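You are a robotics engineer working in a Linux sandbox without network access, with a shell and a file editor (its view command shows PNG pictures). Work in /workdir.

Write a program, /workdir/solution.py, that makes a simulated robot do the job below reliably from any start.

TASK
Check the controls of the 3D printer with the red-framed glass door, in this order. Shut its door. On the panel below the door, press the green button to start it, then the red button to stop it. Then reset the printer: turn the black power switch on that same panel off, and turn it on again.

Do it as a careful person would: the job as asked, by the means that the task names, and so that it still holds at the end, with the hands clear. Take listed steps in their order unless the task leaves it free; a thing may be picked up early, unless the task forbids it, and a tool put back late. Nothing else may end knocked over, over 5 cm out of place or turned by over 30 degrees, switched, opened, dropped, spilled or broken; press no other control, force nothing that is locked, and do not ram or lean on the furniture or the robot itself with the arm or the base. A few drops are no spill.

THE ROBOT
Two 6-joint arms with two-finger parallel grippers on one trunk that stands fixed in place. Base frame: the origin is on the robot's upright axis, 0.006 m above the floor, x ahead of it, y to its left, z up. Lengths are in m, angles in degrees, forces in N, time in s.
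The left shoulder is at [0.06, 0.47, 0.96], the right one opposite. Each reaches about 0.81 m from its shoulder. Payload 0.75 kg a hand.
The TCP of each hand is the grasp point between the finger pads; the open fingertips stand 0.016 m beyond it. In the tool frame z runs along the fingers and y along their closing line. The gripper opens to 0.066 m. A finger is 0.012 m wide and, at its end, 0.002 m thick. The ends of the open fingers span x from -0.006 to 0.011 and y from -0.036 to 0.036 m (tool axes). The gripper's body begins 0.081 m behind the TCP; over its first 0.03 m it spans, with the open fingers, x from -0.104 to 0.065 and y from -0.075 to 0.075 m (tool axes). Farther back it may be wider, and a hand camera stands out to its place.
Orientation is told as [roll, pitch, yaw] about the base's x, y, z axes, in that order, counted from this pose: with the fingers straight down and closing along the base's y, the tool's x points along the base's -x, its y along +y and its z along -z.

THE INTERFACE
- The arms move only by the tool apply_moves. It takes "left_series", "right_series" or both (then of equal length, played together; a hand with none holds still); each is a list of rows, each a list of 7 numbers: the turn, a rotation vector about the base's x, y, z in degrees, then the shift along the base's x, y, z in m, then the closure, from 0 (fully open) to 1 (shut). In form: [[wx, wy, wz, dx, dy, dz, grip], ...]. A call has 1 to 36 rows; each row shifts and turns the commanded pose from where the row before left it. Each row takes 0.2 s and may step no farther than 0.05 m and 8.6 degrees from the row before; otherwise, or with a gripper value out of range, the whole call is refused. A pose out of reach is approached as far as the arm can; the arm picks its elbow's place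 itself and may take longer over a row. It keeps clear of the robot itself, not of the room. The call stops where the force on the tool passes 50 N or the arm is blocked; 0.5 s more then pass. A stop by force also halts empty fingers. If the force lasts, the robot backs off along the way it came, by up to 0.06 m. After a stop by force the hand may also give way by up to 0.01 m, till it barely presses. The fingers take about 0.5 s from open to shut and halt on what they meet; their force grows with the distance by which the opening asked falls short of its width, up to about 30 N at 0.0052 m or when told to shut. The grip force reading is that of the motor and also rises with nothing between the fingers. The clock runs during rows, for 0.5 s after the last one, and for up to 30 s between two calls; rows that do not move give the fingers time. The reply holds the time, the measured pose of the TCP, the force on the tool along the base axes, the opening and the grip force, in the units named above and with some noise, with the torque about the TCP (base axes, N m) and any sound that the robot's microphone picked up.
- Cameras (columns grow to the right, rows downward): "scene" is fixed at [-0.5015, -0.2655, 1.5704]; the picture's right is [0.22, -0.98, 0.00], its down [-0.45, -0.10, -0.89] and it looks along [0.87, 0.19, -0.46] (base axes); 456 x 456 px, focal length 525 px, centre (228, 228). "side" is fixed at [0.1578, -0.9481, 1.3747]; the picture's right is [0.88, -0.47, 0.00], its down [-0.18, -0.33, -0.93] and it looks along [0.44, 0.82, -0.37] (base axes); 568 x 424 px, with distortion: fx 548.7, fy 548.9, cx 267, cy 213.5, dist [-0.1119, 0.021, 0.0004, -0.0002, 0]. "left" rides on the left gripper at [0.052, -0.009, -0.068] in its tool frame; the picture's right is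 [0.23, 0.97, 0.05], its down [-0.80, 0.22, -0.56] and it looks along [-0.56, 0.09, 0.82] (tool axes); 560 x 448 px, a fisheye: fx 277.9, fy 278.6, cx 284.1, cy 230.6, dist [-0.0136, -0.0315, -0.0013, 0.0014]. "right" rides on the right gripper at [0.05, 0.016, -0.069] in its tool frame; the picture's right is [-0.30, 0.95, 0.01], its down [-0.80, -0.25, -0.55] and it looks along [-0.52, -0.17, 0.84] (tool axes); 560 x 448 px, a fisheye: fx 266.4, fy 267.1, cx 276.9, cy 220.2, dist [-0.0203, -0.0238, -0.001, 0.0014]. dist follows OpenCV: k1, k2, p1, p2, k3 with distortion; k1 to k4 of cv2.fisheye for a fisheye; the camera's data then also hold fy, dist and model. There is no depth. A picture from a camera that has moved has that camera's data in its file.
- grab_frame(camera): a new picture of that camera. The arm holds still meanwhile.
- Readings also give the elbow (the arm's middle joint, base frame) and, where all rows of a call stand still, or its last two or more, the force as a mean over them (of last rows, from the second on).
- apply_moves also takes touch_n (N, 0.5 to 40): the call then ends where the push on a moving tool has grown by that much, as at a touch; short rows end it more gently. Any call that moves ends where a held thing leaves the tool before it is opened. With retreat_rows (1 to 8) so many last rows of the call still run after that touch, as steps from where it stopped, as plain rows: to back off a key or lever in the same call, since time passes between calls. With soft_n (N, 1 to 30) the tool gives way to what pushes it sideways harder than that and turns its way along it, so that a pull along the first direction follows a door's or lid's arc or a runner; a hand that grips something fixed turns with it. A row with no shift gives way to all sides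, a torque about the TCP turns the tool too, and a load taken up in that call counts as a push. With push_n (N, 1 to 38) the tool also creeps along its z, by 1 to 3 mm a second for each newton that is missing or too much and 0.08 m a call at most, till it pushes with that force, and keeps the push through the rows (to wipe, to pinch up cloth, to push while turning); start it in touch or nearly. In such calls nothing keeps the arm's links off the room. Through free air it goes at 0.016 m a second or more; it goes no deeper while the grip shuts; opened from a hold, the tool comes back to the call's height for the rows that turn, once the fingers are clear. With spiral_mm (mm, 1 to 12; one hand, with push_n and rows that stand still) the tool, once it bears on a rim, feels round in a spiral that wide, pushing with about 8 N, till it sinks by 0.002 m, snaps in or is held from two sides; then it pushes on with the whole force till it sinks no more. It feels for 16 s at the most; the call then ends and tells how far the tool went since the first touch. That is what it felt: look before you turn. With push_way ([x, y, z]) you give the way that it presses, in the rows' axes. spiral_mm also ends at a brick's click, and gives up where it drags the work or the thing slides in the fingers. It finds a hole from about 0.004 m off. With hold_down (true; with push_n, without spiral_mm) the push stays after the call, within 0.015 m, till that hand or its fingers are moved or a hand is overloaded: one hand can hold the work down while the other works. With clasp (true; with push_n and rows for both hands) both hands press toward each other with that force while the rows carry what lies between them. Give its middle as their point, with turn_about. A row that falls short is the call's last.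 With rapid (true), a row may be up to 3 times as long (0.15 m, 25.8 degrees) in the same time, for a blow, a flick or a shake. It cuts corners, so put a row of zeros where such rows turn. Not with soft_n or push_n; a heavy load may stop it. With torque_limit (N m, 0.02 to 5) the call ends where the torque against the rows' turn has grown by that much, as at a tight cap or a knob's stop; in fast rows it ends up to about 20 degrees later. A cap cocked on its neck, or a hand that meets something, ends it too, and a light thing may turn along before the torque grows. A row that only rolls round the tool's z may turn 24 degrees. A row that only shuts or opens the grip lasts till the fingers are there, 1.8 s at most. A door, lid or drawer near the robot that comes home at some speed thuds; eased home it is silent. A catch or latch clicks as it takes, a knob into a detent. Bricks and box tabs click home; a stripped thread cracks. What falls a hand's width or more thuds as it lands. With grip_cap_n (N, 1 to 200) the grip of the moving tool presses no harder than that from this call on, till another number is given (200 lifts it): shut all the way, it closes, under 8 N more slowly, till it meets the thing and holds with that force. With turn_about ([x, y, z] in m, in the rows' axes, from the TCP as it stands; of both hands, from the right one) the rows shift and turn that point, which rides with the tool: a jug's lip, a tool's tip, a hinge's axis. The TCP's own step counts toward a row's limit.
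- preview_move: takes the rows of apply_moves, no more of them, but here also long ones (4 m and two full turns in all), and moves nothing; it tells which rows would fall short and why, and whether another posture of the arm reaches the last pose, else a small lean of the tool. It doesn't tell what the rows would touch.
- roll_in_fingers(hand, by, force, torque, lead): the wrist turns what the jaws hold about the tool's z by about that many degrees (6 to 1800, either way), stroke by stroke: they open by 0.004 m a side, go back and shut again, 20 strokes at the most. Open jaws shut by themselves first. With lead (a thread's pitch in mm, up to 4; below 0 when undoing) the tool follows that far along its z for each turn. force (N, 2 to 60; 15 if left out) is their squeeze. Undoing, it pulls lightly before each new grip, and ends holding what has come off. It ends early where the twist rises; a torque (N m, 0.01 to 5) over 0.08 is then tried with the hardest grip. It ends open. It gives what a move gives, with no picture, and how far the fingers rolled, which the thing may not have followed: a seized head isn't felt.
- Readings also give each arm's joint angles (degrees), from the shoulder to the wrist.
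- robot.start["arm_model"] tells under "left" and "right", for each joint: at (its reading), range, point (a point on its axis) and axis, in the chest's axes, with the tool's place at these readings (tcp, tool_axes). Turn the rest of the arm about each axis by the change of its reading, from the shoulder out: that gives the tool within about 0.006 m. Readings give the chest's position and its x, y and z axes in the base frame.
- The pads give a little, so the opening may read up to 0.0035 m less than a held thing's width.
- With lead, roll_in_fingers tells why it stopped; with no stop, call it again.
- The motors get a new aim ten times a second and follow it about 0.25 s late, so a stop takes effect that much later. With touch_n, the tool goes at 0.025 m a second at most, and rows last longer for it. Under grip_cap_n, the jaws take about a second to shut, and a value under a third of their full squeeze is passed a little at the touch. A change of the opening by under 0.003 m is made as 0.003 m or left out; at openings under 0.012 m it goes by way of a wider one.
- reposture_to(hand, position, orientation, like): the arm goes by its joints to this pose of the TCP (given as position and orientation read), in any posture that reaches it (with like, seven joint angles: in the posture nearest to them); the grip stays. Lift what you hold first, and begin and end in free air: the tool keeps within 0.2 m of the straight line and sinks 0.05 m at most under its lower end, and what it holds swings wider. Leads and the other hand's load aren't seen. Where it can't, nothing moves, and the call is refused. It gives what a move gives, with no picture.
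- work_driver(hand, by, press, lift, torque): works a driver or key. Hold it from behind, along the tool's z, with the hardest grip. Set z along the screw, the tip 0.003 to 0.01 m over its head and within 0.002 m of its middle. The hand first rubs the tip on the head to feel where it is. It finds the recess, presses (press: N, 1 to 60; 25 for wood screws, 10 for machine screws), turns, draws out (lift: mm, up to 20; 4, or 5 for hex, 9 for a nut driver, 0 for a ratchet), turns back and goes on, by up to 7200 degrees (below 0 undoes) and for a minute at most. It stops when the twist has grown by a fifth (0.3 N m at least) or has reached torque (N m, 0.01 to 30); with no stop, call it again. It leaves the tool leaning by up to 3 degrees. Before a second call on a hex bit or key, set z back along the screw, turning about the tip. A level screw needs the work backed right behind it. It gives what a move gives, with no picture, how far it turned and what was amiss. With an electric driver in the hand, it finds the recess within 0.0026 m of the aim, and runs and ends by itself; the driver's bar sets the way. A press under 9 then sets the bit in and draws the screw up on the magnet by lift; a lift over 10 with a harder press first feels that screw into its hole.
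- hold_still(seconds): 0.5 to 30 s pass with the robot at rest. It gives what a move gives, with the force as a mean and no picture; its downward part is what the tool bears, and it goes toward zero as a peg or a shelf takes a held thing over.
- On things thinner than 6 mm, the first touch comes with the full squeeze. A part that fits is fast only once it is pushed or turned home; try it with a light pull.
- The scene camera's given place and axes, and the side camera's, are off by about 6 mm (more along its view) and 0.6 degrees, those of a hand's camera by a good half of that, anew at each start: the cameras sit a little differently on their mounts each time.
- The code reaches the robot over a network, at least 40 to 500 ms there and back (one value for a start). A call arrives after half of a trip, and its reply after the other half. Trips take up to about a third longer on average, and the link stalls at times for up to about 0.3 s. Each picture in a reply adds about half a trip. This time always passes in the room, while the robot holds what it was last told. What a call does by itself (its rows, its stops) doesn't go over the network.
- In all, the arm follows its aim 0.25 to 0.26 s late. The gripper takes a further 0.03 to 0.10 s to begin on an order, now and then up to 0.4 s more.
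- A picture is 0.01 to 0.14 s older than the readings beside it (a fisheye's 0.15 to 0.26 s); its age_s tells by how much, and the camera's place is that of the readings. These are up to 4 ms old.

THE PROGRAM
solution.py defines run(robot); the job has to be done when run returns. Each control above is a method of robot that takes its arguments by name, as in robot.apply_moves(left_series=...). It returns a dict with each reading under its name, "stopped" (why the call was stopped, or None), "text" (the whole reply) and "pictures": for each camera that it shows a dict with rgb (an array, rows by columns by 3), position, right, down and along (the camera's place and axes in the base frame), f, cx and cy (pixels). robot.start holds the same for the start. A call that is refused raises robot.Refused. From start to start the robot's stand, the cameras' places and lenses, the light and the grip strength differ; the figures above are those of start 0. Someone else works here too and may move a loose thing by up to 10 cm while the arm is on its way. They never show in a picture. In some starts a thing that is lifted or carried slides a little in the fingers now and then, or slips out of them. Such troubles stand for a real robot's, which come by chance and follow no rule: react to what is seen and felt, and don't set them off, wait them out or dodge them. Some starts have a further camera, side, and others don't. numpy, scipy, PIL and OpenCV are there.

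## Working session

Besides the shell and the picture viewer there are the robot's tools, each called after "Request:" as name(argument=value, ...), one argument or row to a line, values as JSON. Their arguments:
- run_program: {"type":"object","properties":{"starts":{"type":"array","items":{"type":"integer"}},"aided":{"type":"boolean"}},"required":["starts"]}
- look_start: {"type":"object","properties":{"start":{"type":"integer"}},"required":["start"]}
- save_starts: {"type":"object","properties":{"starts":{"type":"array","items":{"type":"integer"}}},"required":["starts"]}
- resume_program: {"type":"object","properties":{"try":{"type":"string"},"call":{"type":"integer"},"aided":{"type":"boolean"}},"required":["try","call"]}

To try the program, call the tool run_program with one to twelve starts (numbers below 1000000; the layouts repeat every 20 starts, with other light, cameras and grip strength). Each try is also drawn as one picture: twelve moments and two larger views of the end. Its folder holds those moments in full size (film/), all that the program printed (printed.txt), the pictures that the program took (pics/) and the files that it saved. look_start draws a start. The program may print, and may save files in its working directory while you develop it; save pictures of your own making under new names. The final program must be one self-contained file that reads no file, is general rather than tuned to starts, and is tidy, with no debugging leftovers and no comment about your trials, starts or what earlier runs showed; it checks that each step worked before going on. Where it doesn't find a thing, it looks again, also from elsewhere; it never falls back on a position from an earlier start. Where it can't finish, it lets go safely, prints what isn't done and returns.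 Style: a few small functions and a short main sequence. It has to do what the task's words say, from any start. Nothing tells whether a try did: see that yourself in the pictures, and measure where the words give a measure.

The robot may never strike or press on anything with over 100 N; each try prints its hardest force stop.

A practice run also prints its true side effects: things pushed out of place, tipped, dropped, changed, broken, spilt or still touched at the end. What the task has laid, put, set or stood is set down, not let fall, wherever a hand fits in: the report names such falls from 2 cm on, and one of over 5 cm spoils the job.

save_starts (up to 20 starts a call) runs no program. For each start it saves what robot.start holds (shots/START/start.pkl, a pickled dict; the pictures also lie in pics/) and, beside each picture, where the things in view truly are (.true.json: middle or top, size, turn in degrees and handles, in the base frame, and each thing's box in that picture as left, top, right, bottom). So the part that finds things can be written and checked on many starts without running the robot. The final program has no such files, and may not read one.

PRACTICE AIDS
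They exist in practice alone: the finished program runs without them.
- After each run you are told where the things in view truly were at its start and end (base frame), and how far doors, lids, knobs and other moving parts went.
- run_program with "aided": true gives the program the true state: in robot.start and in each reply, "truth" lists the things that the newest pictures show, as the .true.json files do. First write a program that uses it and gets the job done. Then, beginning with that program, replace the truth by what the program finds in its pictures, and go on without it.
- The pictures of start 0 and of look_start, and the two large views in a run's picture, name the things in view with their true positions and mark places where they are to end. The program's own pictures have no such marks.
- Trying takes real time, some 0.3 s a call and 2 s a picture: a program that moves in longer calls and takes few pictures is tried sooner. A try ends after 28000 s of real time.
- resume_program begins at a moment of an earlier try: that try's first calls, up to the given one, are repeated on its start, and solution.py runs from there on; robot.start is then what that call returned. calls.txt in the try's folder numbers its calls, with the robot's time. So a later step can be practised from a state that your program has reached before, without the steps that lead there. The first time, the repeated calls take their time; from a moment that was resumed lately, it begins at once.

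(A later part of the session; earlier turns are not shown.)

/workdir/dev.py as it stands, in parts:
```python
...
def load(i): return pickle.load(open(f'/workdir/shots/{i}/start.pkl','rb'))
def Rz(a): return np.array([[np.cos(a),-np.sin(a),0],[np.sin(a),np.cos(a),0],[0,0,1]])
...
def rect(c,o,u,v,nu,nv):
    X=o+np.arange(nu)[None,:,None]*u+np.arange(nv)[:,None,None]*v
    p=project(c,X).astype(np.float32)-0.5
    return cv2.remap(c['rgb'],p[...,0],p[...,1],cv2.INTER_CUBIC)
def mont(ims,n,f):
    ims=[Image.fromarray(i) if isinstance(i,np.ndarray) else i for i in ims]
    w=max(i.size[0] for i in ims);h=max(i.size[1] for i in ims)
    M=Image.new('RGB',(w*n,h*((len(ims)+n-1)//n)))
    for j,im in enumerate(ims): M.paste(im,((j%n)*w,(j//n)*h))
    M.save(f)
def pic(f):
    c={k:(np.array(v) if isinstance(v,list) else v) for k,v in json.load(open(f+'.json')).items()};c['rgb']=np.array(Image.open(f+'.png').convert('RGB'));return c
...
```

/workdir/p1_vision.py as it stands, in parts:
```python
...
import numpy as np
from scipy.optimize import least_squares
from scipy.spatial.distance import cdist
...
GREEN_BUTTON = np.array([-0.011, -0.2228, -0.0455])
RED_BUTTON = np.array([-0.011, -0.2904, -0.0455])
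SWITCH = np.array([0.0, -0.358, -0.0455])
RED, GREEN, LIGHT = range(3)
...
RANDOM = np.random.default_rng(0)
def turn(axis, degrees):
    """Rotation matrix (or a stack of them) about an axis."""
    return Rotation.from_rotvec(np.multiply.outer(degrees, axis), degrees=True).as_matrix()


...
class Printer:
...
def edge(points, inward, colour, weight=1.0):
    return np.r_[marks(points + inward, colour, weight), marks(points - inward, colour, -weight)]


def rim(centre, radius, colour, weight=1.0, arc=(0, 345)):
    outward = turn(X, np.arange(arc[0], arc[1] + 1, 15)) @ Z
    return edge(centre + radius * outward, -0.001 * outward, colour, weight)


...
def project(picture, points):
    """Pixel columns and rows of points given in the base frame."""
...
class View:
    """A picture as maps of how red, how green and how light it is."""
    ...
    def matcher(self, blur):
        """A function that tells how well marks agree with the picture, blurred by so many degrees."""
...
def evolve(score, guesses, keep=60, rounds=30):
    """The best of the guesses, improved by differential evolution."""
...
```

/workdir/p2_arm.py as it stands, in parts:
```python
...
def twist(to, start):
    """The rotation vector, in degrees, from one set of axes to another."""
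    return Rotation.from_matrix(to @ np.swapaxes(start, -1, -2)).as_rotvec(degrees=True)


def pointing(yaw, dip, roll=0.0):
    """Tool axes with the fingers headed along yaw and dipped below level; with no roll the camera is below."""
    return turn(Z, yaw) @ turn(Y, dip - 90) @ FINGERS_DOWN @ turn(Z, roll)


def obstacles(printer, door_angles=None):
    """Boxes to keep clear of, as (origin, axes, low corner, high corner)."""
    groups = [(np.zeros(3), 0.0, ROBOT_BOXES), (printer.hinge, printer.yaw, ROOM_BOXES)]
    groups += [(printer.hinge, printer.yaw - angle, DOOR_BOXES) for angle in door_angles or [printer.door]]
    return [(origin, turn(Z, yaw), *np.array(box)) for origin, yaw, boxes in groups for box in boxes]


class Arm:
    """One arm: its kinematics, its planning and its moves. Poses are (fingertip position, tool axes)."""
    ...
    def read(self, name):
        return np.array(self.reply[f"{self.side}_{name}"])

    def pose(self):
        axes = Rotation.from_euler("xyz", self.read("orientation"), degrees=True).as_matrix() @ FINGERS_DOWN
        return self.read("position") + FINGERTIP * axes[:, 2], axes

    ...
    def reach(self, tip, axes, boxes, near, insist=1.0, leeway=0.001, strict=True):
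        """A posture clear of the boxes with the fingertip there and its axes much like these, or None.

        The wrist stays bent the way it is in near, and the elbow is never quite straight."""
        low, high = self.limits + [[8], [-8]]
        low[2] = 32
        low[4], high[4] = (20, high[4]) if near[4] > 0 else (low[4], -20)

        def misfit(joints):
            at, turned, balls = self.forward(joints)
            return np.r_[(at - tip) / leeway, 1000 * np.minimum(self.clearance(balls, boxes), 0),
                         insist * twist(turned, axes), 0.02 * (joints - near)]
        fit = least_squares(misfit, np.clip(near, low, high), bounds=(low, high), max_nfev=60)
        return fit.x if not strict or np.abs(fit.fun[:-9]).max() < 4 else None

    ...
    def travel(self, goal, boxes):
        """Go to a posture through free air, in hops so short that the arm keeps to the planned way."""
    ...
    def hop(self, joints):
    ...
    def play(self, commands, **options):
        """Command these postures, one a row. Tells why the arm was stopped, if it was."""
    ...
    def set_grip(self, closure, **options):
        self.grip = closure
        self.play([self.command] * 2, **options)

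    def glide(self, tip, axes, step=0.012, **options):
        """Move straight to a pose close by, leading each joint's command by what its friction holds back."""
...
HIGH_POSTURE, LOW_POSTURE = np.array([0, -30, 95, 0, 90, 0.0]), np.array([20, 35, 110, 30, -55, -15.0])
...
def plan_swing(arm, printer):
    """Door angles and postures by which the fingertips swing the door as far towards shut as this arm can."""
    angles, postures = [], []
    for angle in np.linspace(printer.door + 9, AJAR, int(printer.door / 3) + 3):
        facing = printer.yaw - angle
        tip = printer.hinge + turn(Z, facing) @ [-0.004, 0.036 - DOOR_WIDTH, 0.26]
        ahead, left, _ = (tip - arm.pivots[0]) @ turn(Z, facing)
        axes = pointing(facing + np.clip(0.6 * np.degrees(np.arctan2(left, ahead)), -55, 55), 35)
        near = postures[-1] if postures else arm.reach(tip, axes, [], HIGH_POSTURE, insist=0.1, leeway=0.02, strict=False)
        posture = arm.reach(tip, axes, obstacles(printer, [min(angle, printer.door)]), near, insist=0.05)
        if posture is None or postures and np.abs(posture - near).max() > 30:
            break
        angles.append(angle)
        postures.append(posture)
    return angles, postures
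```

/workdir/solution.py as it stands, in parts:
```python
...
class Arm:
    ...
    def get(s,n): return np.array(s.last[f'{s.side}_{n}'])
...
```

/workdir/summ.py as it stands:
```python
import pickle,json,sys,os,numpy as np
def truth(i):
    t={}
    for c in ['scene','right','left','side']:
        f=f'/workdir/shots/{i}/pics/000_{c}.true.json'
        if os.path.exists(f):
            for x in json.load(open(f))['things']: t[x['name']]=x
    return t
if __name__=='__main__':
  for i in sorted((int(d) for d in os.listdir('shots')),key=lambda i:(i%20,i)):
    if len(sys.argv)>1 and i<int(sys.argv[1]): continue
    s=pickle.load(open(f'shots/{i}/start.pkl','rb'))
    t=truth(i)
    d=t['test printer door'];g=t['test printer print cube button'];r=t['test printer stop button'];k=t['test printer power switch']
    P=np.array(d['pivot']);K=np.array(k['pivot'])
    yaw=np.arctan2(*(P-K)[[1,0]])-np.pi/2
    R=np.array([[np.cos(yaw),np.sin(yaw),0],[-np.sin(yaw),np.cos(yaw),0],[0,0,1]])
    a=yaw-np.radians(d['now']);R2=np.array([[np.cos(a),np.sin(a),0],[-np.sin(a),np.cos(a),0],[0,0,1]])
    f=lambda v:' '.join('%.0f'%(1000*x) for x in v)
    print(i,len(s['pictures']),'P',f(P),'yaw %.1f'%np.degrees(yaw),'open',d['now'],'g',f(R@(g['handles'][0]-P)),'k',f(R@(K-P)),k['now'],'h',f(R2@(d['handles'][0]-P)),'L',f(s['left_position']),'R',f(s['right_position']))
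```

```bash
cd /workdir; sed -i 's/np.clip(0.6 \* np.degrees(np.arctan2(left, ahead)), -55, 55)/np.clip(0.75 * np.degrees(np.arctan2(left, ahead)), -65, 65)/; s/(20, high\[4\]) if near/(20, 108) if near/' p2_arm.py
cat > p3_panel.py <<'E'


# The panel

def panel_marks():
    """The outlines of the buttons, the display, the white plate and the foot of the switch."""
    def line(x, y0, z0, y1, z1):
        return np.linspace([x, y0, z0], [x, y1, z1], int(np.hypot(y1 - y0, z1 - z0) / 0.006))
    return np.concatenate([
        rim(GREEN_BUTTON + 0.001 * X, 0.0107, GREEN, 1.5), rim(RED_BUTTON + 0.001 * X, 0.0107, RED, 1.5),
        rim(SWITCH - 0.001 * X, 0.013, LIGHT, -1.5),
        edge(line(0, -0.3945, -0.02, -0.3945, -0.082), -0.001 * Y, RED),
        edge(line(0, -0.0338, -0.02, -0.0338, -0.082), 0.001 * Y, RED),
        edge(line(0.002, -0.4284, -0.02, -0.4284, -0.082), 0.001 * Y, RED, 0.5),
        edge(line(0, -0.04, -0.0881, -0.39, -0.0881), 0.001 * Z, LIGHT, 0.7),
        edge(line(-0.001, -0.048, -0.0644, -0.18, -0.0644), -0.001 * Z, LIGHT, 0.7),
        edge(line(-0.001, -0.048, -0.0293, -0.18, -0.0293), 0.001 * Z, LIGHT, 0.7),
        edge(line(-0.001, -0.1828, -0.031, -0.1828, -0.063), -0.001 * Y, LIGHT, 2)])


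PANEL_MARKS = panel_marks()


class Panel:
    """The printer's front as a hand's camera sees it, so that the errors of that hand's readings cancel."""

    def __init__(self, arm, printer):
        self.arm, self.origin, self.axes, self.view = arm, printer.hinge, turn(Z, printer.yaw), None

    def at(self, points):
        return self.origin + points @ self.axes.T

    def tip(self):
        return (self.arm.pose()[0] - self.origin) @ self.axes

    def fit(self, view, doubt):
        """(How well it fits, origin, axes) for the best match within about doubt (m) of the present placing."""
        centre = [0, self.tip()[1], SWITCH[2]]
        spread, guess = doubt * np.repeat([1, 200], 3), np.zeros(6)

        def placings(guesses):
            axes = turn(guesses[:, 3:], 1) @ self.axes
            return self.at(centre) + guesses[:, :3] - axes @ centre, axes

        def score(guesses):
            origins, axes = placings(guesses)
            points = origins[:, None] + PANEL_MARKS[:, :3] @ np.swapaxes(axes, 1, 2)
            return match(PANEL_MARKS, points) - 0.1 * np.sum((guesses / spread) ** 2, 1)

        for blur, shake in ((1.5, 1), (0.6, 0.3), (0.25, 0.1)):
            match = view.matcher(blur)
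            guess = evolve(score, RANDOM.normal(guess, shake * spread, (2000, 6)), rounds=40)
        origins, axes = placings(guess[None])
        return score(guess[None])[0], origins[0], axes[0]

    def look(self, doubt=0.006):
        self.view = View(self.arm.robot.grab_frame(camera=self.arm.side)["pictures"][self.arm.side])
        quality, self.origin, self.axes = self.fit(self.view, doubt)
        return quality
E
cat > spy.py <<'E'


import pickle
LOG = open('log.txt', 'w', buffering=1)
np.set_printoptions(suppress=True, precision=1, linewidth=250)
def say(*a): print(' '.join(' '.join(map(str, a)).split()), file=LOG)
class Spy:
    def __init__(s, r): s.r, s.start, s.Refused, s.n = r, r.start, r.Refused, 0
    def __getattr__(s, name):
        def call(**k):
            s.n += 1
            try: r = getattr(s.r, name)(**k)
            except s.Refused as e: say(s.n, name, 'REFUSED', e); raise
            if name == 'grab_frame':
                say(s.n, 'pic', k['camera'], [(t['name'][13:20], t.get('now')) for t in r.get('truth', []) if 'printer' in t['name']])
                return r
            side = k.get('hand') or ('left' if 'left_series' in k else 'right')
            extra = [l for l in r['text'].split('\n') if not l.startswith(('left_', 'right_', 'chest', 'time_s', 'right joints', 'left joints'))]
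            g = lambda n: np.array(r.get(f'{side}_{n}', 0))
            say(s.n, name[:5], side[0], len(k.get(side + '_series', [])), {a: b for a, b in k.items() if a.endswith(('_n', 'limit'))} or '', 't', r.get('time_s'), 'p', g('position') * 1000, 'q', g('joint angles'), 'F', g('force'), 'M', g('moment') * 100, 'w', g('grip_width') * 1000, extra or '')
            return r
        return call
E
cat > exp3.py <<'E'


def run(robot):
    robot = Spy(robot)
    T = {t['name']: t for t in robot.start['truth']}
    P = np.array(T['test printer door']['pivot']); K = np.array(T['test printer power switch']['pivot'])
    printer = Printer(P, np.degrees(np.arctan2(*(P - K)[[1, 0]])) - 90, T['test printer door']['now'])
    right, left = arms = [Arm(robot, s) for s in ('right', 'left')]
    for arm in arms: arm.set_grip(1)
    def door_now():
        return [t for t in robot.grab_frame(camera='scene')['truth'] if 'door' in t['name']][0]['now']
    for _ in range(3):
        if printer.door < 8: break
        arm, an, po = min([(arm, *plan_swing(arm, printer)) for arm in arms], key=lambda p: min(p[1], default=999))
        say('swing', arm.side, an[0], an[-1])
        if arm is left:
            right.travel(HIGH_POSTURE, obstacles(printer))
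        arm.travel(po[0], obstacles(printer))
        path = np.vstack([np.linspace(a, b, 3)[1:] for a, b in zip(po, po[1:])])
        arm.play(path)
        door_now()
        arm.play(path[:-8:-1])
        printer.door = door_now()
        if arm is left: left.travel(HIGH_POSTURE, obstacles(printer))
    panel = Panel(right, printer)
    def look(d=.006):
        q = panel.look(d); say('  look', round(q), 'tip', panel.tip() * 1000, 'shift', (panel.at(SWITCH) - K) * 1000, 'rot', twist(panel.axes, turn(Z, printer.yaw)))
    def go(p, yaw=0, dip=5, roll=0, **k):
        right.glide(panel.at(np.array(p)), panel.axes @ pointing(yaw, dip, roll), **k); say('  go err', (panel.tip() - p) * 1000)
    def push(n, rows=12):
        right.play([right.command] * rows, push_n=n, push_way=panel.axes[:, 0].tolist()); say('  pushed', panel.tip() * 1000)
    boxes = obstacles(printer)
    right.travel(right.reach(panel.at(np.array([-.11, -.37, .0])), pointing(printer.yaw + 10, 10), boxes, LOW_POSTURE, insist=.2), boxes)
    look(.02)
    go([-.06, -.39, .016]); look()
    go([-.01, -.39, .016], step=.006); look(); c = right.command
    push(15); look()
    right.hop(c)
    go([-.05, -.39, .016])
    for b in (GREEN_BUTTON, RED_BUTTON):
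        go(b - .035 * X, 15); look()
        go(b - .012 * X, 15); look(); go(b - .008 * X, 15); c = right.command
        push(8); look()
        right.hop(c); go(b - .035 * X, 15); look(); robot.grab_frame(camera='side'); robot.hold_still(seconds=3); look()
    right.set_grip(.5)
    go(SWITCH - .065 * X); look()
    go(SWITCH - .045 * X, 0, 0, 45); look()
    go(SWITCH - .033 * X, 0, 0, 45); look()
    go(SWITCH - .01 * X, 0, 0, 45, step=.005); look()
    right.set_grip(1); look()
    for r in (20, 0, -20, -35, -45, -52, -30, 0, 30, 45, 52):
        go(SWITCH - .01 * X, 0, 0, r); look()
    right.set_grip(.5); go(SWITCH - .06 * X, 0, 0, 45); look()
E
cat p1_vision.py p2_arm.py p3_panel.py spy.py exp3.py > solution.py; cat find.log
```

```text
(no output)
```

Request:
run_program(
  starts=[1],
  aided=true,
)

```text
start 1: the program ran to its end; ended at 140 s after 103 calls; force stops 5, the hardest at 58 N; side effects: none; picture: runs/006_start1/film.png
truly, at the start (base frame, m): test printer door middle [0.313, 0.151, 1.093], turned to 91.2 degrees (shut 0.0, open 110.0); test printer print cube button middle [0.524, -0.072, 0.865], slid to -0.0 (shut 0.0, open 0.004); test printer stop button middle [0.523, -0.139, 0.865], slid to -0.0 (shut 0.0, open 0.004); test printer power switch middle [0.514, -0.207, 0.865], turned to 90.0 degrees (shut 0.0, open 90.0)
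truly, at the end (base frame, m): test printer door middle [0.537, -0.068, 1.093], turned to -0.0 degrees (shut 0.0, open 110.0); test printer print cube button middle [0.524, -0.072, 0.865], slid to -0.0 (shut 0.0, open 0.004); test printer stop button middle [0.523, -0.139, 0.865], slid to -0.0 (shut 0.0, open 0.004); test printer power switch middle [0.514, -0.207, 0.865], turned to 90.0 degrees (shut 0.0, open 90.0); build plate middle [0.723, -0.067, 0.962], turned 89.0 degrees; viewing booth lamp dial middle [0.528, 0.769, 1.27], turned to 0.0 degrees (shut 0.0, open 150.0)
truly, parts that move: test printer door turns from 0 (shut) to 110 (open) degrees: 91.2 at the start, -0 to 91.2 on the way, -0 at the end; test printer print cube button slides from 0 (shut) to 4 (open) mm: -0 at the start, -0 to 4 on the way, -0 at the end; test printer stop button slides from 0 (shut) to 4 (open) mm: -0 at the start, -0 to 4 on the way, -0 at the end; test printer power switch turns from 0 (shut) to 90 (open) degrees: 90 at the start, 89.4 to 90 on the way, 90 at the end; test printer print head slides from 0 (shut) to 260 (open) mm: 0 at the start, 0 to 0 on the way, 0 at the end; viewing booth lamp dial turns from 0 (shut) to 150 (open) degrees: 0 at the start, 0 to 0 on the way, 0 at the end
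```

```bash
cd /workdir; cat find.log; grep -v " repos " runs/006_start1/log.txt | sed "s/('print c', -\?0.0), //; s/('stop bu', -\?0.0), //; s/('power s', 90.0)//; s/, ('print h', 0.0)//; s/q \[[^]]*\]//" | cut -c1-330 | head -112
```

```text
1 apply r 2 t 1.4 p [ 287.1 -206.7 1151.4]  F [ -7.3 -7.6 -11. ] M [ 30. -23. -2.] w 0.0
2 apply l 2 t 2.8 p [ 299.9 469.9 1157.7]  F [-0.7 0.3 -1.7] M [ -4. -23. 0.] w 0.0
swing left 100.2 22.037499999999994
9 apply l 36 t 20.7 p [ 231.1 -108.9 1170.2]  F [-5.3 19.7 -9.8] M [-30. -2. -9.] w 0.0
10 apply l 16 t 24.5 p [ 367. -205.6 1164.3]  F [0.1 0.7 5.5] M [22. 21. 5.] w 0.0
11 pic scene [('door', 22.3), ]
12 apply l 7 t 26.7 p [ 318. -185.8 1133.4]  F [ 0. -0.5 -7.2] M [-23. -19. -6.] w 0.0
13 pic scene [('door', 22.2), ]
swing right 31.2 4.0
23 apply r 18 t 43.8 p [ 479.9 -251.8 1171.2]  F [-13. -6.2 -8.2] M [-22. 30. -18.] w 0.0
24 pic scene [('door', 5.1), ]
25 apply r 7 t 46.0 p [ 426.9 -236.6 1167.8]  F [14. 8.6 5.5] M [ 27. -22. 22.] w 0.0
26 pic scene [('door', 5.0), ]
33 pic right [('door', 5.0), ]
look 67 tip [-104.7 -382.1 8.5] shift [-5.1 17.8 -7.5] rot [1.2 0.1 1.9]
34 apply r 5 t 56.3 p [ 448.4 -225.6 920. ]  F [-7.2 -8.9 7.4] M [ 4. 39. 23.] w 0.0
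go err [-0.5 -1.2 0.2]
35 pic right [('door', 5.0), ]
look 37 tip [ -57. -397.1 14.6] shift [-6.5 20.7 -5.5] rot [ 1.3 -0.1 -1.1]
36 apply r 9 t 59.3 p [ 495.3 -219.3 921.6]  F [-10.2 -9. 5.6] M [ -3. -35. -13.] w 0.0
go err [-0.3 -0.4 -0.1]
37 pic right [('door', 2.1), ]
look 35 tip [ -16.7 -388.2 15.4] shift [ 0.5 19. -4.5] rot [ 2.2 -0.3 -1.9]
38 apply r 12 {'push_n': 15} t 62.8 p [ 513.9 -219.7 920.8]  F [-32.6 -13.3 9.1] M [ 10. -47. -57.] w 0.0 ['heard: click']
pushed [ 1.9 -388. 14.4]
39 pic right [('door', -0.0), ]
look 20 tip [ 2.2 -388.7 14.3] shift [-1.5 18. -5.2] rot [ 0.6 -0.6 1.8]
41 apply r 5 t 65.8 p [ 462.8 -222.9 920.8]  F [ 8.8 9.8 -10.6] M [-5. 44. 5.] w 0.0
go err [ 1.1 0.3 -0.9]
42 apply r 16 t 69.8 p [461. -59.3 861.4]  F [ -6.9 -12.6 8.2] M [ 16. -25. -26.] w 0.0
go err [-2. 0.2 -0.6]
43 pic right [('door', -0.0), ]
look 91 tip [ -49.4 -223.1 -41.8] shift [ 2.5 19.6 -9.4] rot [ 1.2 -2.1 2.9]
44 apply r 4 t 71.7 p [486.5 -56.4 857. ]  F [-10.3 -12.1 8.1] M [ 8. -32. -25.] w 0.0
go err [-1. 1.7 -1.2]
45 pic right [('door', -0.0), ]
look 71 tip [ -24.5 -219. -45.6] shift [ 3.7 17.7 -8.7] rot [ 1. -5. 3.2]
46 apply r 2 t 73.2 p [492.3 -59.9 855.4]  F [ -9.1 -10.4 8.9] M [-14. 42. 3.] w 0.0
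go err [ 0. 0. -1.4]
47 apply r 12 {'push_n': 8} t 76.3 p [503.5 -59.7 858. ]  F [-33.1 -28.9 13.3] M [ 13. -38. -43.] w 0.0 ['heard: click']
pushed [ -7.6 -223.1 -45.1]
48 pic right [('door', -0.0), ('print c', 0.004), ]
look 58 tip [ -9. -222.6 -45.2] shift [ 4.4 17.2 -8.9] rot [ 1.3 -7.1 2.8]
50 apply r 4 t 79.2 p [466.5 -63.9 848.2]  F [ 8.6 11.2 -12. ] M [-18. 31. 23.] w 0.0
go err [-1. -2.7 -4.4]
51 pic right [('door', -0.0), ]
look 65 tip [ -47.9 -228.9 -46.4] shift [ 1. 19. -10.] rot [ 2.1 -12.2 1. ]
52 pic side [('door', -0.0), ]
53 hold_ r 0 t 83.5 p [466.2 -64. 848.1]  F [ 9.6 11.8 -11.6] M [-18. 35. 25.] w 0.0
54 pic right [('door', -0.0), ]
look 69 tip [ -49.3 -229.4 -44.6] shift [ 1.2 19. -9.8] rot [ 2.2 -14.5 0.4]
55 apply r 7 t 86.0 p [ 470.2 -122.2 846.8]  F [4. 6.6 3.6] M [-12. 41. 3.] w 0.0
go err [0.8 2.2 3. ]
56 pic right [('door', -0.0), ]
look 62 tip [ -43.8 -287.1 -42.3] shift [ 0.7 18.4 -10. ] rot [ 2.5 -15.5 1. ]
57 apply r 3 t 87.8 p [ 491.2 -127.5 846.8]  F [-9.3 -9. 10.6] M [ 16. -34. -15.] w 0.0
go err [-0.6 -2.2 -1.9]
58 pic right [('door', -0.0), ]
look 35 tip [ -24.7 -291.3 -47.1] shift [ 2.1 17.2 -10.9] rot [ 2.9 -14.5 1.2]
59 apply r 2 t 89.3 p [ 496. -127.2 845.5]  F [-5.9 -3.8 -8.9] M [ 9. -30. -18.] w 0.0
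go err [-1.4 -0.7 -4.3]
60 apply r 12 {'push_n': 8} t 92.3 p [ 504.6 -126.3 847.3]  F [-28.1 -15.9 -3. ] M [ 34. -44. -49.] w 0.0 ['heard: click']
pushed [ -11.6 -290.3 -50.3]
61 pic right [('door', -0.0), ('stop bu', 0.004), ]
look 9 tip [ -13.4 -291.1 -49.3] shift [ 5.1 18.3 -11.6] rot [ 3.1 -14.4 2. ]
63 apply r 4 t 95.1 p [ 473.4 -125.5 843. ]  F [ 8.5 8.7 -12.2] M [-20. 37. 14.] w 0.0
go err [ 1.3 1.1 -0. ]
64 pic right [('door', -0.0), ]
look 52 tip [ -41.4 -290.3 -45.7] shift [ -0.1 18.1 -11.4] rot [ 3. -15.5 0.5]
65 pic side [('door', -0.0), ]
66 hold_ r 0 t 99.4 p [ 472.9 -125.6 843. ]  F [ 7.7 8.1 -11.2] M [-21. 40. 13.] w 0.0
67 pic right [('door', -0.0), ]
look 54 tip [ -42.2 -290.7 -45.6] shift [ 0.6 18.5 -11.1] rot [ 3. -15.9 0.5]
68 apply r 2 t 101.1 p [ 472.6 -125.9 843.1]  F [ 9.1 8.7 -11.7] M [-20. 43. 14.] w 33.0
69 apply r 7 t 103.2 p [ 450.9 -188.5 831.1]  F [5.4 5.1 3.4] M [-10. 42. 15.] w 33.0
go err [-1. -0.5 -1.8]
70 pic right [('door', -0.0), ]
look 50 tip [ -68. -355.5 -50. ] shift [ 1.8 17.7 -7.7] rot [ 2.1 -16.2 2.4]
71 apply r 9 t 106.2 p [ 468.6 -190.5 843.8]  F [-24.5 -12.5 18.7] M [-38. 91. -43.] w 32.099999999999994
go err [-2.5 0.6 4.6]
72 pic right [('door', -0.0), ]
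look 47 tip [ -45.9 -361.3 -38.6] shift [ 0.2 21.8 -6.9] rot [ 2.8 -20.3 2.6]
73 apply r 3 t 108.0 p [ 468.6 -187.3 845.2]  F [-0.7 3.8 -4.4] M [-18. -22. -19.] w 32.0 ['stops so far: 1, the hardest at 58 N', 'stopped in row 3 (right hand): the force on the tool passed its limit at 58 N (the readings are from after the stop); the commanded pose is now the measured one']
go err [-12.3 -0. 9.1]
74 pic right [('door', -0.0), ]
look 43 tip [ -45.7 -357.3 -35. ] shift [ 1.1 21.9 -8.1] rot [ 2.7 -20.3 3.6]
75 apply r 9 t 110.2 p [ 469.4 -185. 846.4]  F [-1.4 0.1 1.6] M [-17. 34. 8.] w 32.5 ['stops so far: 2, the hardest at 58 N', 'stopped in row 5 (right hand): the force on the tool passed its limit at 50 N (the readings are from after the stop); the commanded pose is now the measured one']
go err [-34.5 3.1 11.2]
76 pic right [('door', -0.0), ]
look 43 tip [ -43.9 -354.9 -35. ] shift [ 0.3 21.8 -7.9] rot [ 2.8 -20.1 3.4]
77 apply r 2 t 112.0 p [ 469.4 -185. 846.2]  F [-1. 0.1 -0.2] M [ -2. -42. -1.] w 0.0 ['stops so far: 2, the hardest at 58 N']
78 pic right [('door', -0.0), ]
look 44 tip [ -44.3 -355.1 -35.6] shift [ 0.5 21.8 -7.9] rot [ 2.9 -19.5 3.2]
79 apply r 5 t 114.2 p [ 484.4 -182.1 847.7]  F [-2.4 -2.7 2.2] M [ -5. -19. 4.] w 0.0 ['stops so far: 3, the hardest at 58 N', 'stopped in row 5 (right hand): the force on the tool passed its limit at 58 N (the readings are from after the stop); the commanded pose is now the measured one']
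go err [-19.5 5.2 6.2]
80 pic right [('door', -0.0), ('power s', 89.4)]
look 42 tip [ -30.5 -351.4 -39.6] shift [ 1.3 19.7 -7.3] rot [ 2.8 -19.6 1.9]
81 apply r 6 t 116.4 p [ 485.1 -179.8 847. ]  F [-0.4 -0.9 1.5] M [ 0. 8. -6.] w 0.0 ['stops so far: 4, the hardest at 58 N', 'stopped in row 5 (right hand): the force on the tool passed its limit at 50 N (the readings are from after the stop); the commanded pose is now the measured one']
go err [-20. 8.9 4.8]
82 pic right [('door', -0.0), ]
look 14 tip [ -33.5 -347.4 -44. ] shift [ 3.7 18.1 -3.7] rot [ 4.4 -18.8 2.3]
83 apply r 7 t 119.0 p [ 494.8 -170.4 850.4]  F [-35.6 -5.7 -11.2] M [ 4. 120. 42.] w 0.0 ['stops so far: 4, the hardest at 58 N']
go err [-13.1 20.4 0.4]
84 pic right [('door', -0.0), ]
look 9 tip [ -23. -348.3 -57.2] shift [-0.8 27.8 8.5] rot [ 3.4 -18.7 1.7]
85 apply r 4 t 121.0 p [ 498.5 -164.7 860.5]  F [-14.2 1.6 -15.9] M [ 57. 12. -24.] w 0.0 ['stops so far: 4, the hardest at 58 N']
go err [-6.2 15.5 -4. ]
86 pic right [('door', -0.0), ]
look 11 tip [ 2.5 -349.3 -54.2] shift [-20.3 34.2 7.5] rot [ 2.4 -18.3 1. ]
87 apply r 4 t 123.0 p [ 488.8 -169. 856.7]  F [ 20.6 22. -30.3] M [ 8. 24. 54.] w 0.0 ['stops so far: 4, the hardest at 58 N']
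go err [ 2.1 4.2 -9.5]
88 pic right [('door', -0.0), ]
```

```bash
cd /workdir; ps aux | grep t_find | head -3 | cut -c1-150; cat find.log; python3 - <<'E'
from dev import *
import glob
f=sorted(glob.glob('runs/006_start1/pics/*right.png'))[1:]
print([x[-13:-10] for x in f])
mont([Image.open(f[i]).resize((448,358)) for i in [0,1,3,5,6,8,11,15]],4,'pics/a.png')
E
```

```text
['040', '042', '045', '047', '052', '055', '058', '062', '066', '068', '070', '074', '078', '081', '085', '087', '090', '092', '094', '097', '099', '101', '104', '106', '108', '110', '113', '115', '117', '119', '123']
```

View /workdir/pics/a.png

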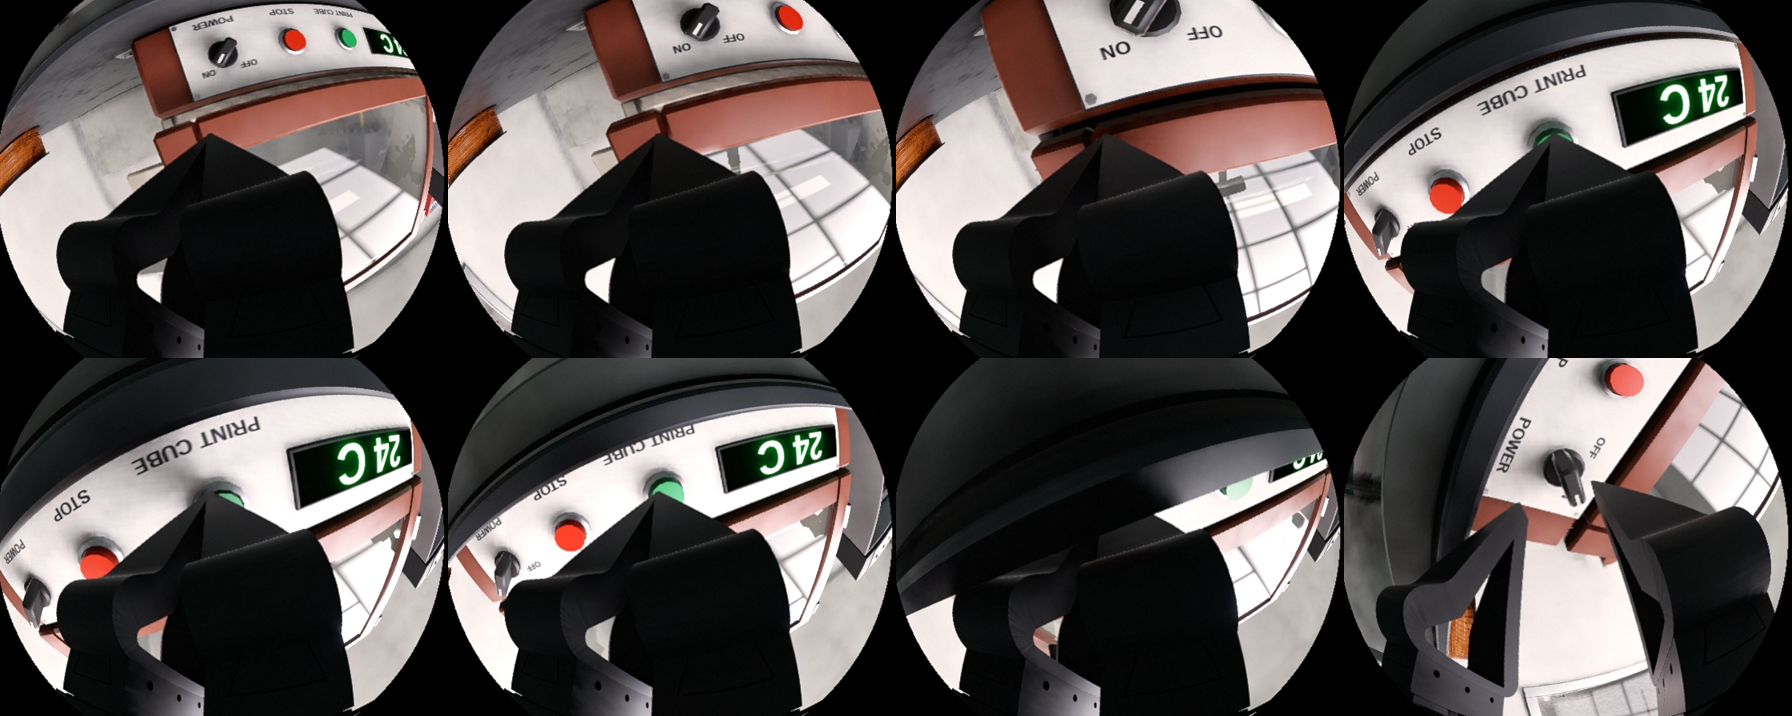

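```bash
cd /workdir; cat find.log; ls runs/006_start1/film; python3 - <<'E'
from dev import *
ims=[]
for L in range(20):
    best=None
    for i in (L,L+20,L+40):
        P,y,a=pose(i);R=Rz(y)
        for c in('scene','side'):
            cam=load(i)['pictures'][c];v=R.T@(cam['position']-P)
            k=abs(v[0]+.07)/(v[2]+.09)
            if best is None or k<best[0]: best=(k,cam,P,R)
    k,cam,P,R=best
    im=rect(cam,P+R@[.05,-.2,-.091],R@[0,-.0015,0],R@[-.001,0,0],170,200).copy()
    for r in(50,100,150): im[r,::6]=(255,255,0)
    cv2.putText(im,str(L),(2,195),0,.5,(255,0,0),2);ims.append(im)
mont(ims,10,'pics/a.png')
E
```

```text
00_0s.png
01_12s.png
02_27s.png
03_38s.png
04_44s.png
05_52s.png
06_72s.png
07_83s.png
08_95s.png
09_108s.png
10_130s.png
11_140s.png
```

View /workdir/pics/a.png

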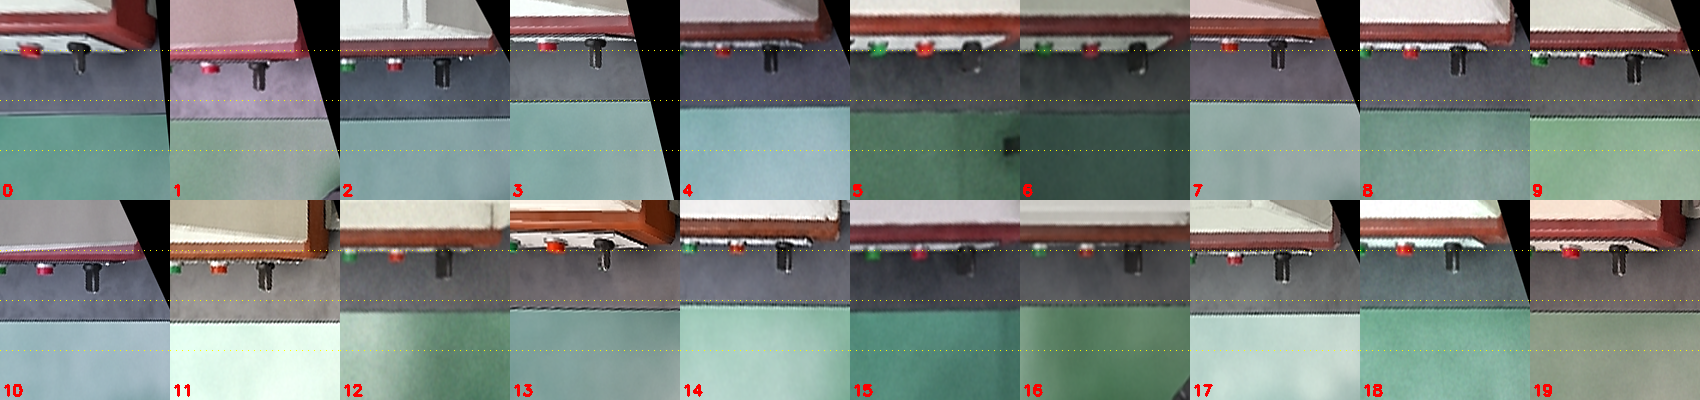

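View /workdir/runs/006_start1/film.png

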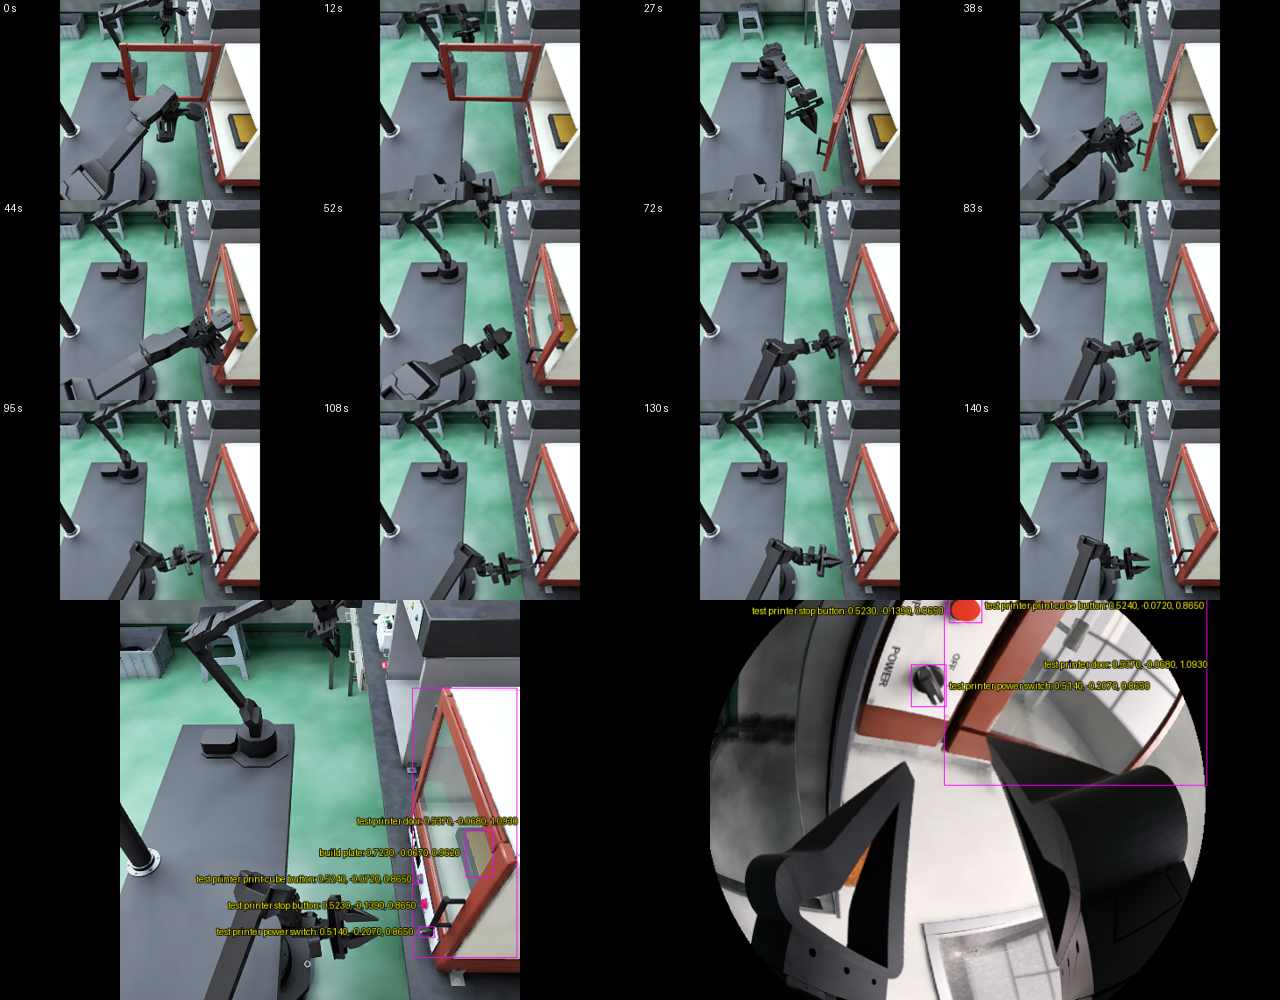

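```bash
cd /workdir; cat find.log; cat > p3_panel.py <<'E'


# The panel

def panel_edges():
    """Points on the panel's outlines, the way across each in which a colour grows, and that colour."""
    def line(y0, z0, y1, z1, across, colour):
        points = np.linspace([0, y0, z0], [0, y1, z1], int(np.hypot(y1 - y0, z1 - z0) / 0.004))
        return np.c_[points, np.tile([*across, colour], (len(points), 1))]

    def circle(centre, radius, sign, colour):
        outward = turn(X, np.arange(0, 360, 12)) @ Z
        return np.c_[centre + radius * outward, sign * outward, np.full(len(outward), colour)]

    rows = np.concatenate([
        circle(GREEN_BUTTON + 0.001 * X, 0.0107, -1, GREEN), circle(RED_BUTTON + 0.001 * X, 0.0107, -1, RED),
        circle(SWITCH - 0.001 * X, 0.013, 1, LIGHT),
        line(-0.3945, -0.02, -0.3945, -0.082, Y, LIGHT), line(-0.0338, -0.02, -0.0338, -0.082, -Y, LIGHT),
        line(-0.04, -0.0881, -0.39, -0.0881, Z, LIGHT), line(-0.04, -0.0131, -0.39, -0.0131, -Z, LIGHT),
        line(-0.048, -0.0644, -0.18, -0.0644, -Z, LIGHT), line(-0.048, -0.0293, -0.18, -0.0293, Z, LIGHT),
        line(-0.1828, -0.031, -0.1828, -0.063, -Y, LIGHT)])
    return rows[:, :3], rows[:, 3:6], rows[:, 6].astype(int)


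EDGE_POINTS, EDGE_ACROSS, EDGE_COLOURS = panel_edges()
PANEL_MARKS = edge(EDGE_POINTS, 0.001 * EDGE_ACROSS, EDGE_COLOURS)


def find_edges(view, points, across, reach):
    """The sharpest edge within reach pixels of each point: its pixel, its normal, and whether it is a clear one."""
    pixels = project(view.picture, points)
    normals = project(view.picture, points + 0.001 * across) - pixels
    normals /= np.linalg.norm(normals, axis=0) + 1e-6
    steps, index = np.arange(-reach, reach + 0.1, 0.25, dtype=np.float32), np.arange(len(points))
    profiles = cv2.remap(view.maps, *(pixels[..., None] + normals[..., None] * steps), cv2.INTER_LINEAR)
    slopes = gaussian_filter1d(profiles[index, :, EDGE_COLOURS], 3, order=1, mode="nearest")
    best = slopes.argmax(1)
    return pixels + normals * steps[best], normals, (slopes.max(1) > 0.015) & (np.abs(steps[best]) < reach - 1)


class Panel:
    """The printer's front as a hand's camera sees it, so that the errors of that hand's readings cancel."""

    def __init__(self, arm, printer):
        self.arm, self.view, self.upright = arm, None, turn(Z, printer.yaw)
        self.origin, self.axes = printer.hinge, self.upright

    def at(self, points):
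        return self.origin + points @ self.axes.T

    def tip(self):
        return (self.arm.pose()[0] - self.origin) @ self.axes

    def fit(self, view, doubt):
        """(Edge points that fit, origin, axes) of the best placing within about doubt of the present one."""
        centre = np.array([0, self.tip()[1], SWITCH[2]])
        match, marked = view.matcher(1.0), self.at(PANEL_MARKS[:, :3])
        shift = evolve(lambda shifts: match(PANEL_MARKS, marked + shifts[:, None]), RANDOM.normal(0, doubt, (2000, 3)))

        def placed(guess, points):
            return guess[:3] + (points - centre) @ (turn(guess[3:], 1) @ self.upright).T

        def misfit(guess):
            off = np.sum(normals * (project(view.picture, placed(guess, EDGE_POINTS)) - pixels), 0)[clear]
            return np.r_[np.sign(off) * np.sqrt(np.log1p(off ** 2)), guess[3:] / 3]

        guess = np.r_[self.at(centre) + shift, twist(self.axes, self.upright)]
        for reach in (12, 8, 5, 3, 3):
            pixels, normals, clear = find_edges(view, placed(guess, EDGE_POINTS), EDGE_ACROSS @ self.axes.T, reach)
            guess = least_squares(misfit, guess, x_scale=np.repeat([0.001, 1], 3)).x
        self.dbg=(pixels,clear,misfit(guess)[:-3])
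        return np.sum(np.abs(misfit(guess)[:-3]) < 1), placed(guess, 0), turn(guess[3:], 1) @ self.upright

    def look(self, doubt=0.006):
        self.view = View(self.arm.robot.grab_frame(camera=self.arm.side)["pictures"][self.arm.side])
        quality, self.origin, self.axes = self.fit(self.view, doubt)
        return quality
E
sed -i 's/^from scipy.optimize/from scipy.ndimage import gaussian_filter1d\nfrom scipy.optimize/' p1_vision.py
cat > t_panel.py <<'E'
from dev import load,pose,pic,mont
import time,types,glob,sys
from PIL import Image
exec(''.join(open(f).read() for f in['p1_vision.py','p2_arm.py','p3_panel.py']))
np.set_printoptions(precision=1)
def toolpose(st,c):
    arm=Arm(types.SimpleNamespace(start=st),'right');tip,ax=arm.pose();c0=st['pictures']['right']
    M=lambda c:np.array([c['right'],c['down'],c['along']]).T
    R=M(c)@M(c0).T
    return c['position']+R@(tip-c0['position']),R@ax
if __name__=='__main__':
  ims=[]
  for run,i,n in[('003',0,99),('006',1,17),('004',8,1),('004',9,1)]:
    st=load(i);P,y,a=pose(i);pr=Printer(P,np.degrees(y),0)
    for f in sorted(glob.glob(f'runs/{run}_start{i}/pics/*right.png'))[1:1+n]:
        c=pic(f[:-4]);tp=toolpose(st,c);pn=Panel(types.SimpleNamespace(pose=lambda:tp),pr);K=pn.at(SWITCH)
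        q,pn.origin,pn.axes=pn.fit(View(c),.015)
        print(i,f[-13:-10],q,pn.dbg[1].sum(),'tip',pn.tip()*1000,'shift',(pn.at(SWITCH)-K)*1000,'rot',twist(pn.axes,pn.upright),'%.2f'%np.median(abs(pn.dbg[2])))
        im=c['rgb'].copy()
        for p,ok in zip(project(c,pn.at(EDGE_POINTS)).T,pn.dbg[1]): cv2.circle(im,(int(p[0]+.5),int(p[1]+.5)),1,(0,0,255) if ok else (255,255,0),-1)
        ims.append(im[:260])
  mont([ims[k] for k in(7,8,9,10,11,12)],3,'pics/a.png')
E
python3 t_panel.py
```

```text
0 004 118 181 tip [-161.8 -244.4   41. ] shift [ -3.   16.6 -15.5] rot [ 0.1  0.  -0. ] 0.84
0 007 53 79 tip [ -66.4 -238.6  -34. ] shift [  0.4  10.2 -12.9] rot [ 0.1 -0.   0. ] 0.83
0 012 68 85 tip [ -57.  -234.1  -30.7] shift [ 13.8  12.9 -17. ] rot [ 0.4  0.  -0. ] 0.59
0 016 65 79 tip [ -53.6 -235.8  -29.9] shift [ 14.2  12.6 -15.7] rot [ 0. -0.  0.] 0.43
0 020 50 67 tip [ -55.4 -301.   -34.5] shift [ 10.2  11.1 -12.9] rot [ 0. -0.  0.] 0.55
0 023 72 97 tip [ -35.3 -301.8  -16.2] shift [  8.3  12.2 -18.4] rot [ 1.5 -0.  -0. ] 0.54
0 028 59 77 tip [ -64.6 -368.   -29.7] shift [ 10.   11.2 -14.4] rot [ 0.3  0.  -0. ] 0.63
0 033 37 54 tip [ -48.8 -368.1  -14.4] shift [ 13.   13.2 -14.4] rot [ 0. -0. -0.] 0.77
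1 040 149 193 tip [ -97.9 -387.8    5.9] shift [-11.3  18.3  -5.8] rot [ 0.2 -0.  -0. ] 0.51
1 042 54 72 tip [ -59.7 -398.    12.5] shift [-4.5 21.1 -4.9] rot [ 0.2 -0.  -0. ] 0.67
1 045 40 48 tip [ -19.3 -389.8   12.3] shift [ 1.5 18.9 -3.1] rot [0.3 0.  0. ] 0.68
1 047 20 25 tip [   5.2 -391.2   12.6] shift [-4.8 19.7 -4.5] rot [ 0. -0.  0.] 0.69
1 052 87 118 tip [ -54.9 -226.6  -42.1] shift [ 1.  20.6 -8.9] rot [ 0.1 -0.  -0. ] 0.80
1 055 75 101 tip [ -13.9 -216.7  -47.4] shift [-14.5  13.8  -7.8] rot [ 0.2 -0.   0. ] 0.62
1 058 61 82 tip [   2.8 -218.6  -44.6] shift [-14.5  12.3  -8.4] rot [ 0.1  0.  -0. ] 0.69
1 062 77 109 tip [ -40.3 -228.8  -59.6] shift [-8.4 17.8 -3.1] rot [ 0.1 -0.  -0. ] 0.67
1 066 83 115 tip [ -41.9 -229.2  -59.9] shift [-6.7 18.1 -3.1] rot [ 0.2 -0.   0. ] 0.80
1 068 49 76 tip [ -67.2 -254.5  -85.5] shift [ 22.5 -15.6  23.4] rot [ 0.2  0.  -0. ] 0.83
1 070 43 58 tip [ -33.7 -314.9  -78. ] shift [10.6 40.1 16.7] rot [0. 0. 0.] 0.68
1 074 35 51 tip [ -31.2 -275.2  -94.4] shift [21.   1.7 33. ] rot [ 0. -0. -0.] 0.83
1 078 40 63 tip [ -67.7 -262.1  -93.9] shift [ 26.3 -11.1  28.6] rot [-0.   0.   0.2] 0.78
1 081 54 75 tip [ -68.7 -328.5  -96.8] shift [27.2 55.1 31.6] rot [ 0.1 -0.   0. ] 0.67
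1 085 49 61 tip [ -63.  -359.6  -71.6] shift [ 0.  19.1 -5.5] rot [0. 0. 0.] 0.53
1 087 47 55 tip [ -46.1 -363.4  -55.6] shift [ 0.3 21.7 -7.2] rot [-0.  0.  0.] 0.47
1 090 42 49 tip [ -49.8 -362.2  -57.7] shift [ 4.1 23.6 -2.9] rot [-0. -0. -0.] 0.42
8 014 186 236 tip [ -73.5 -326.5  -49.4] shift [-16.3   2.    8.7] rot [-0.  0. -0.] 0.66
9 014 136 162 tip [ -80.5 -310.1   -8.3] shift [-23.3 -24.9  -2.8] rot [-0.  -0.3 -0.3] 0.69
```

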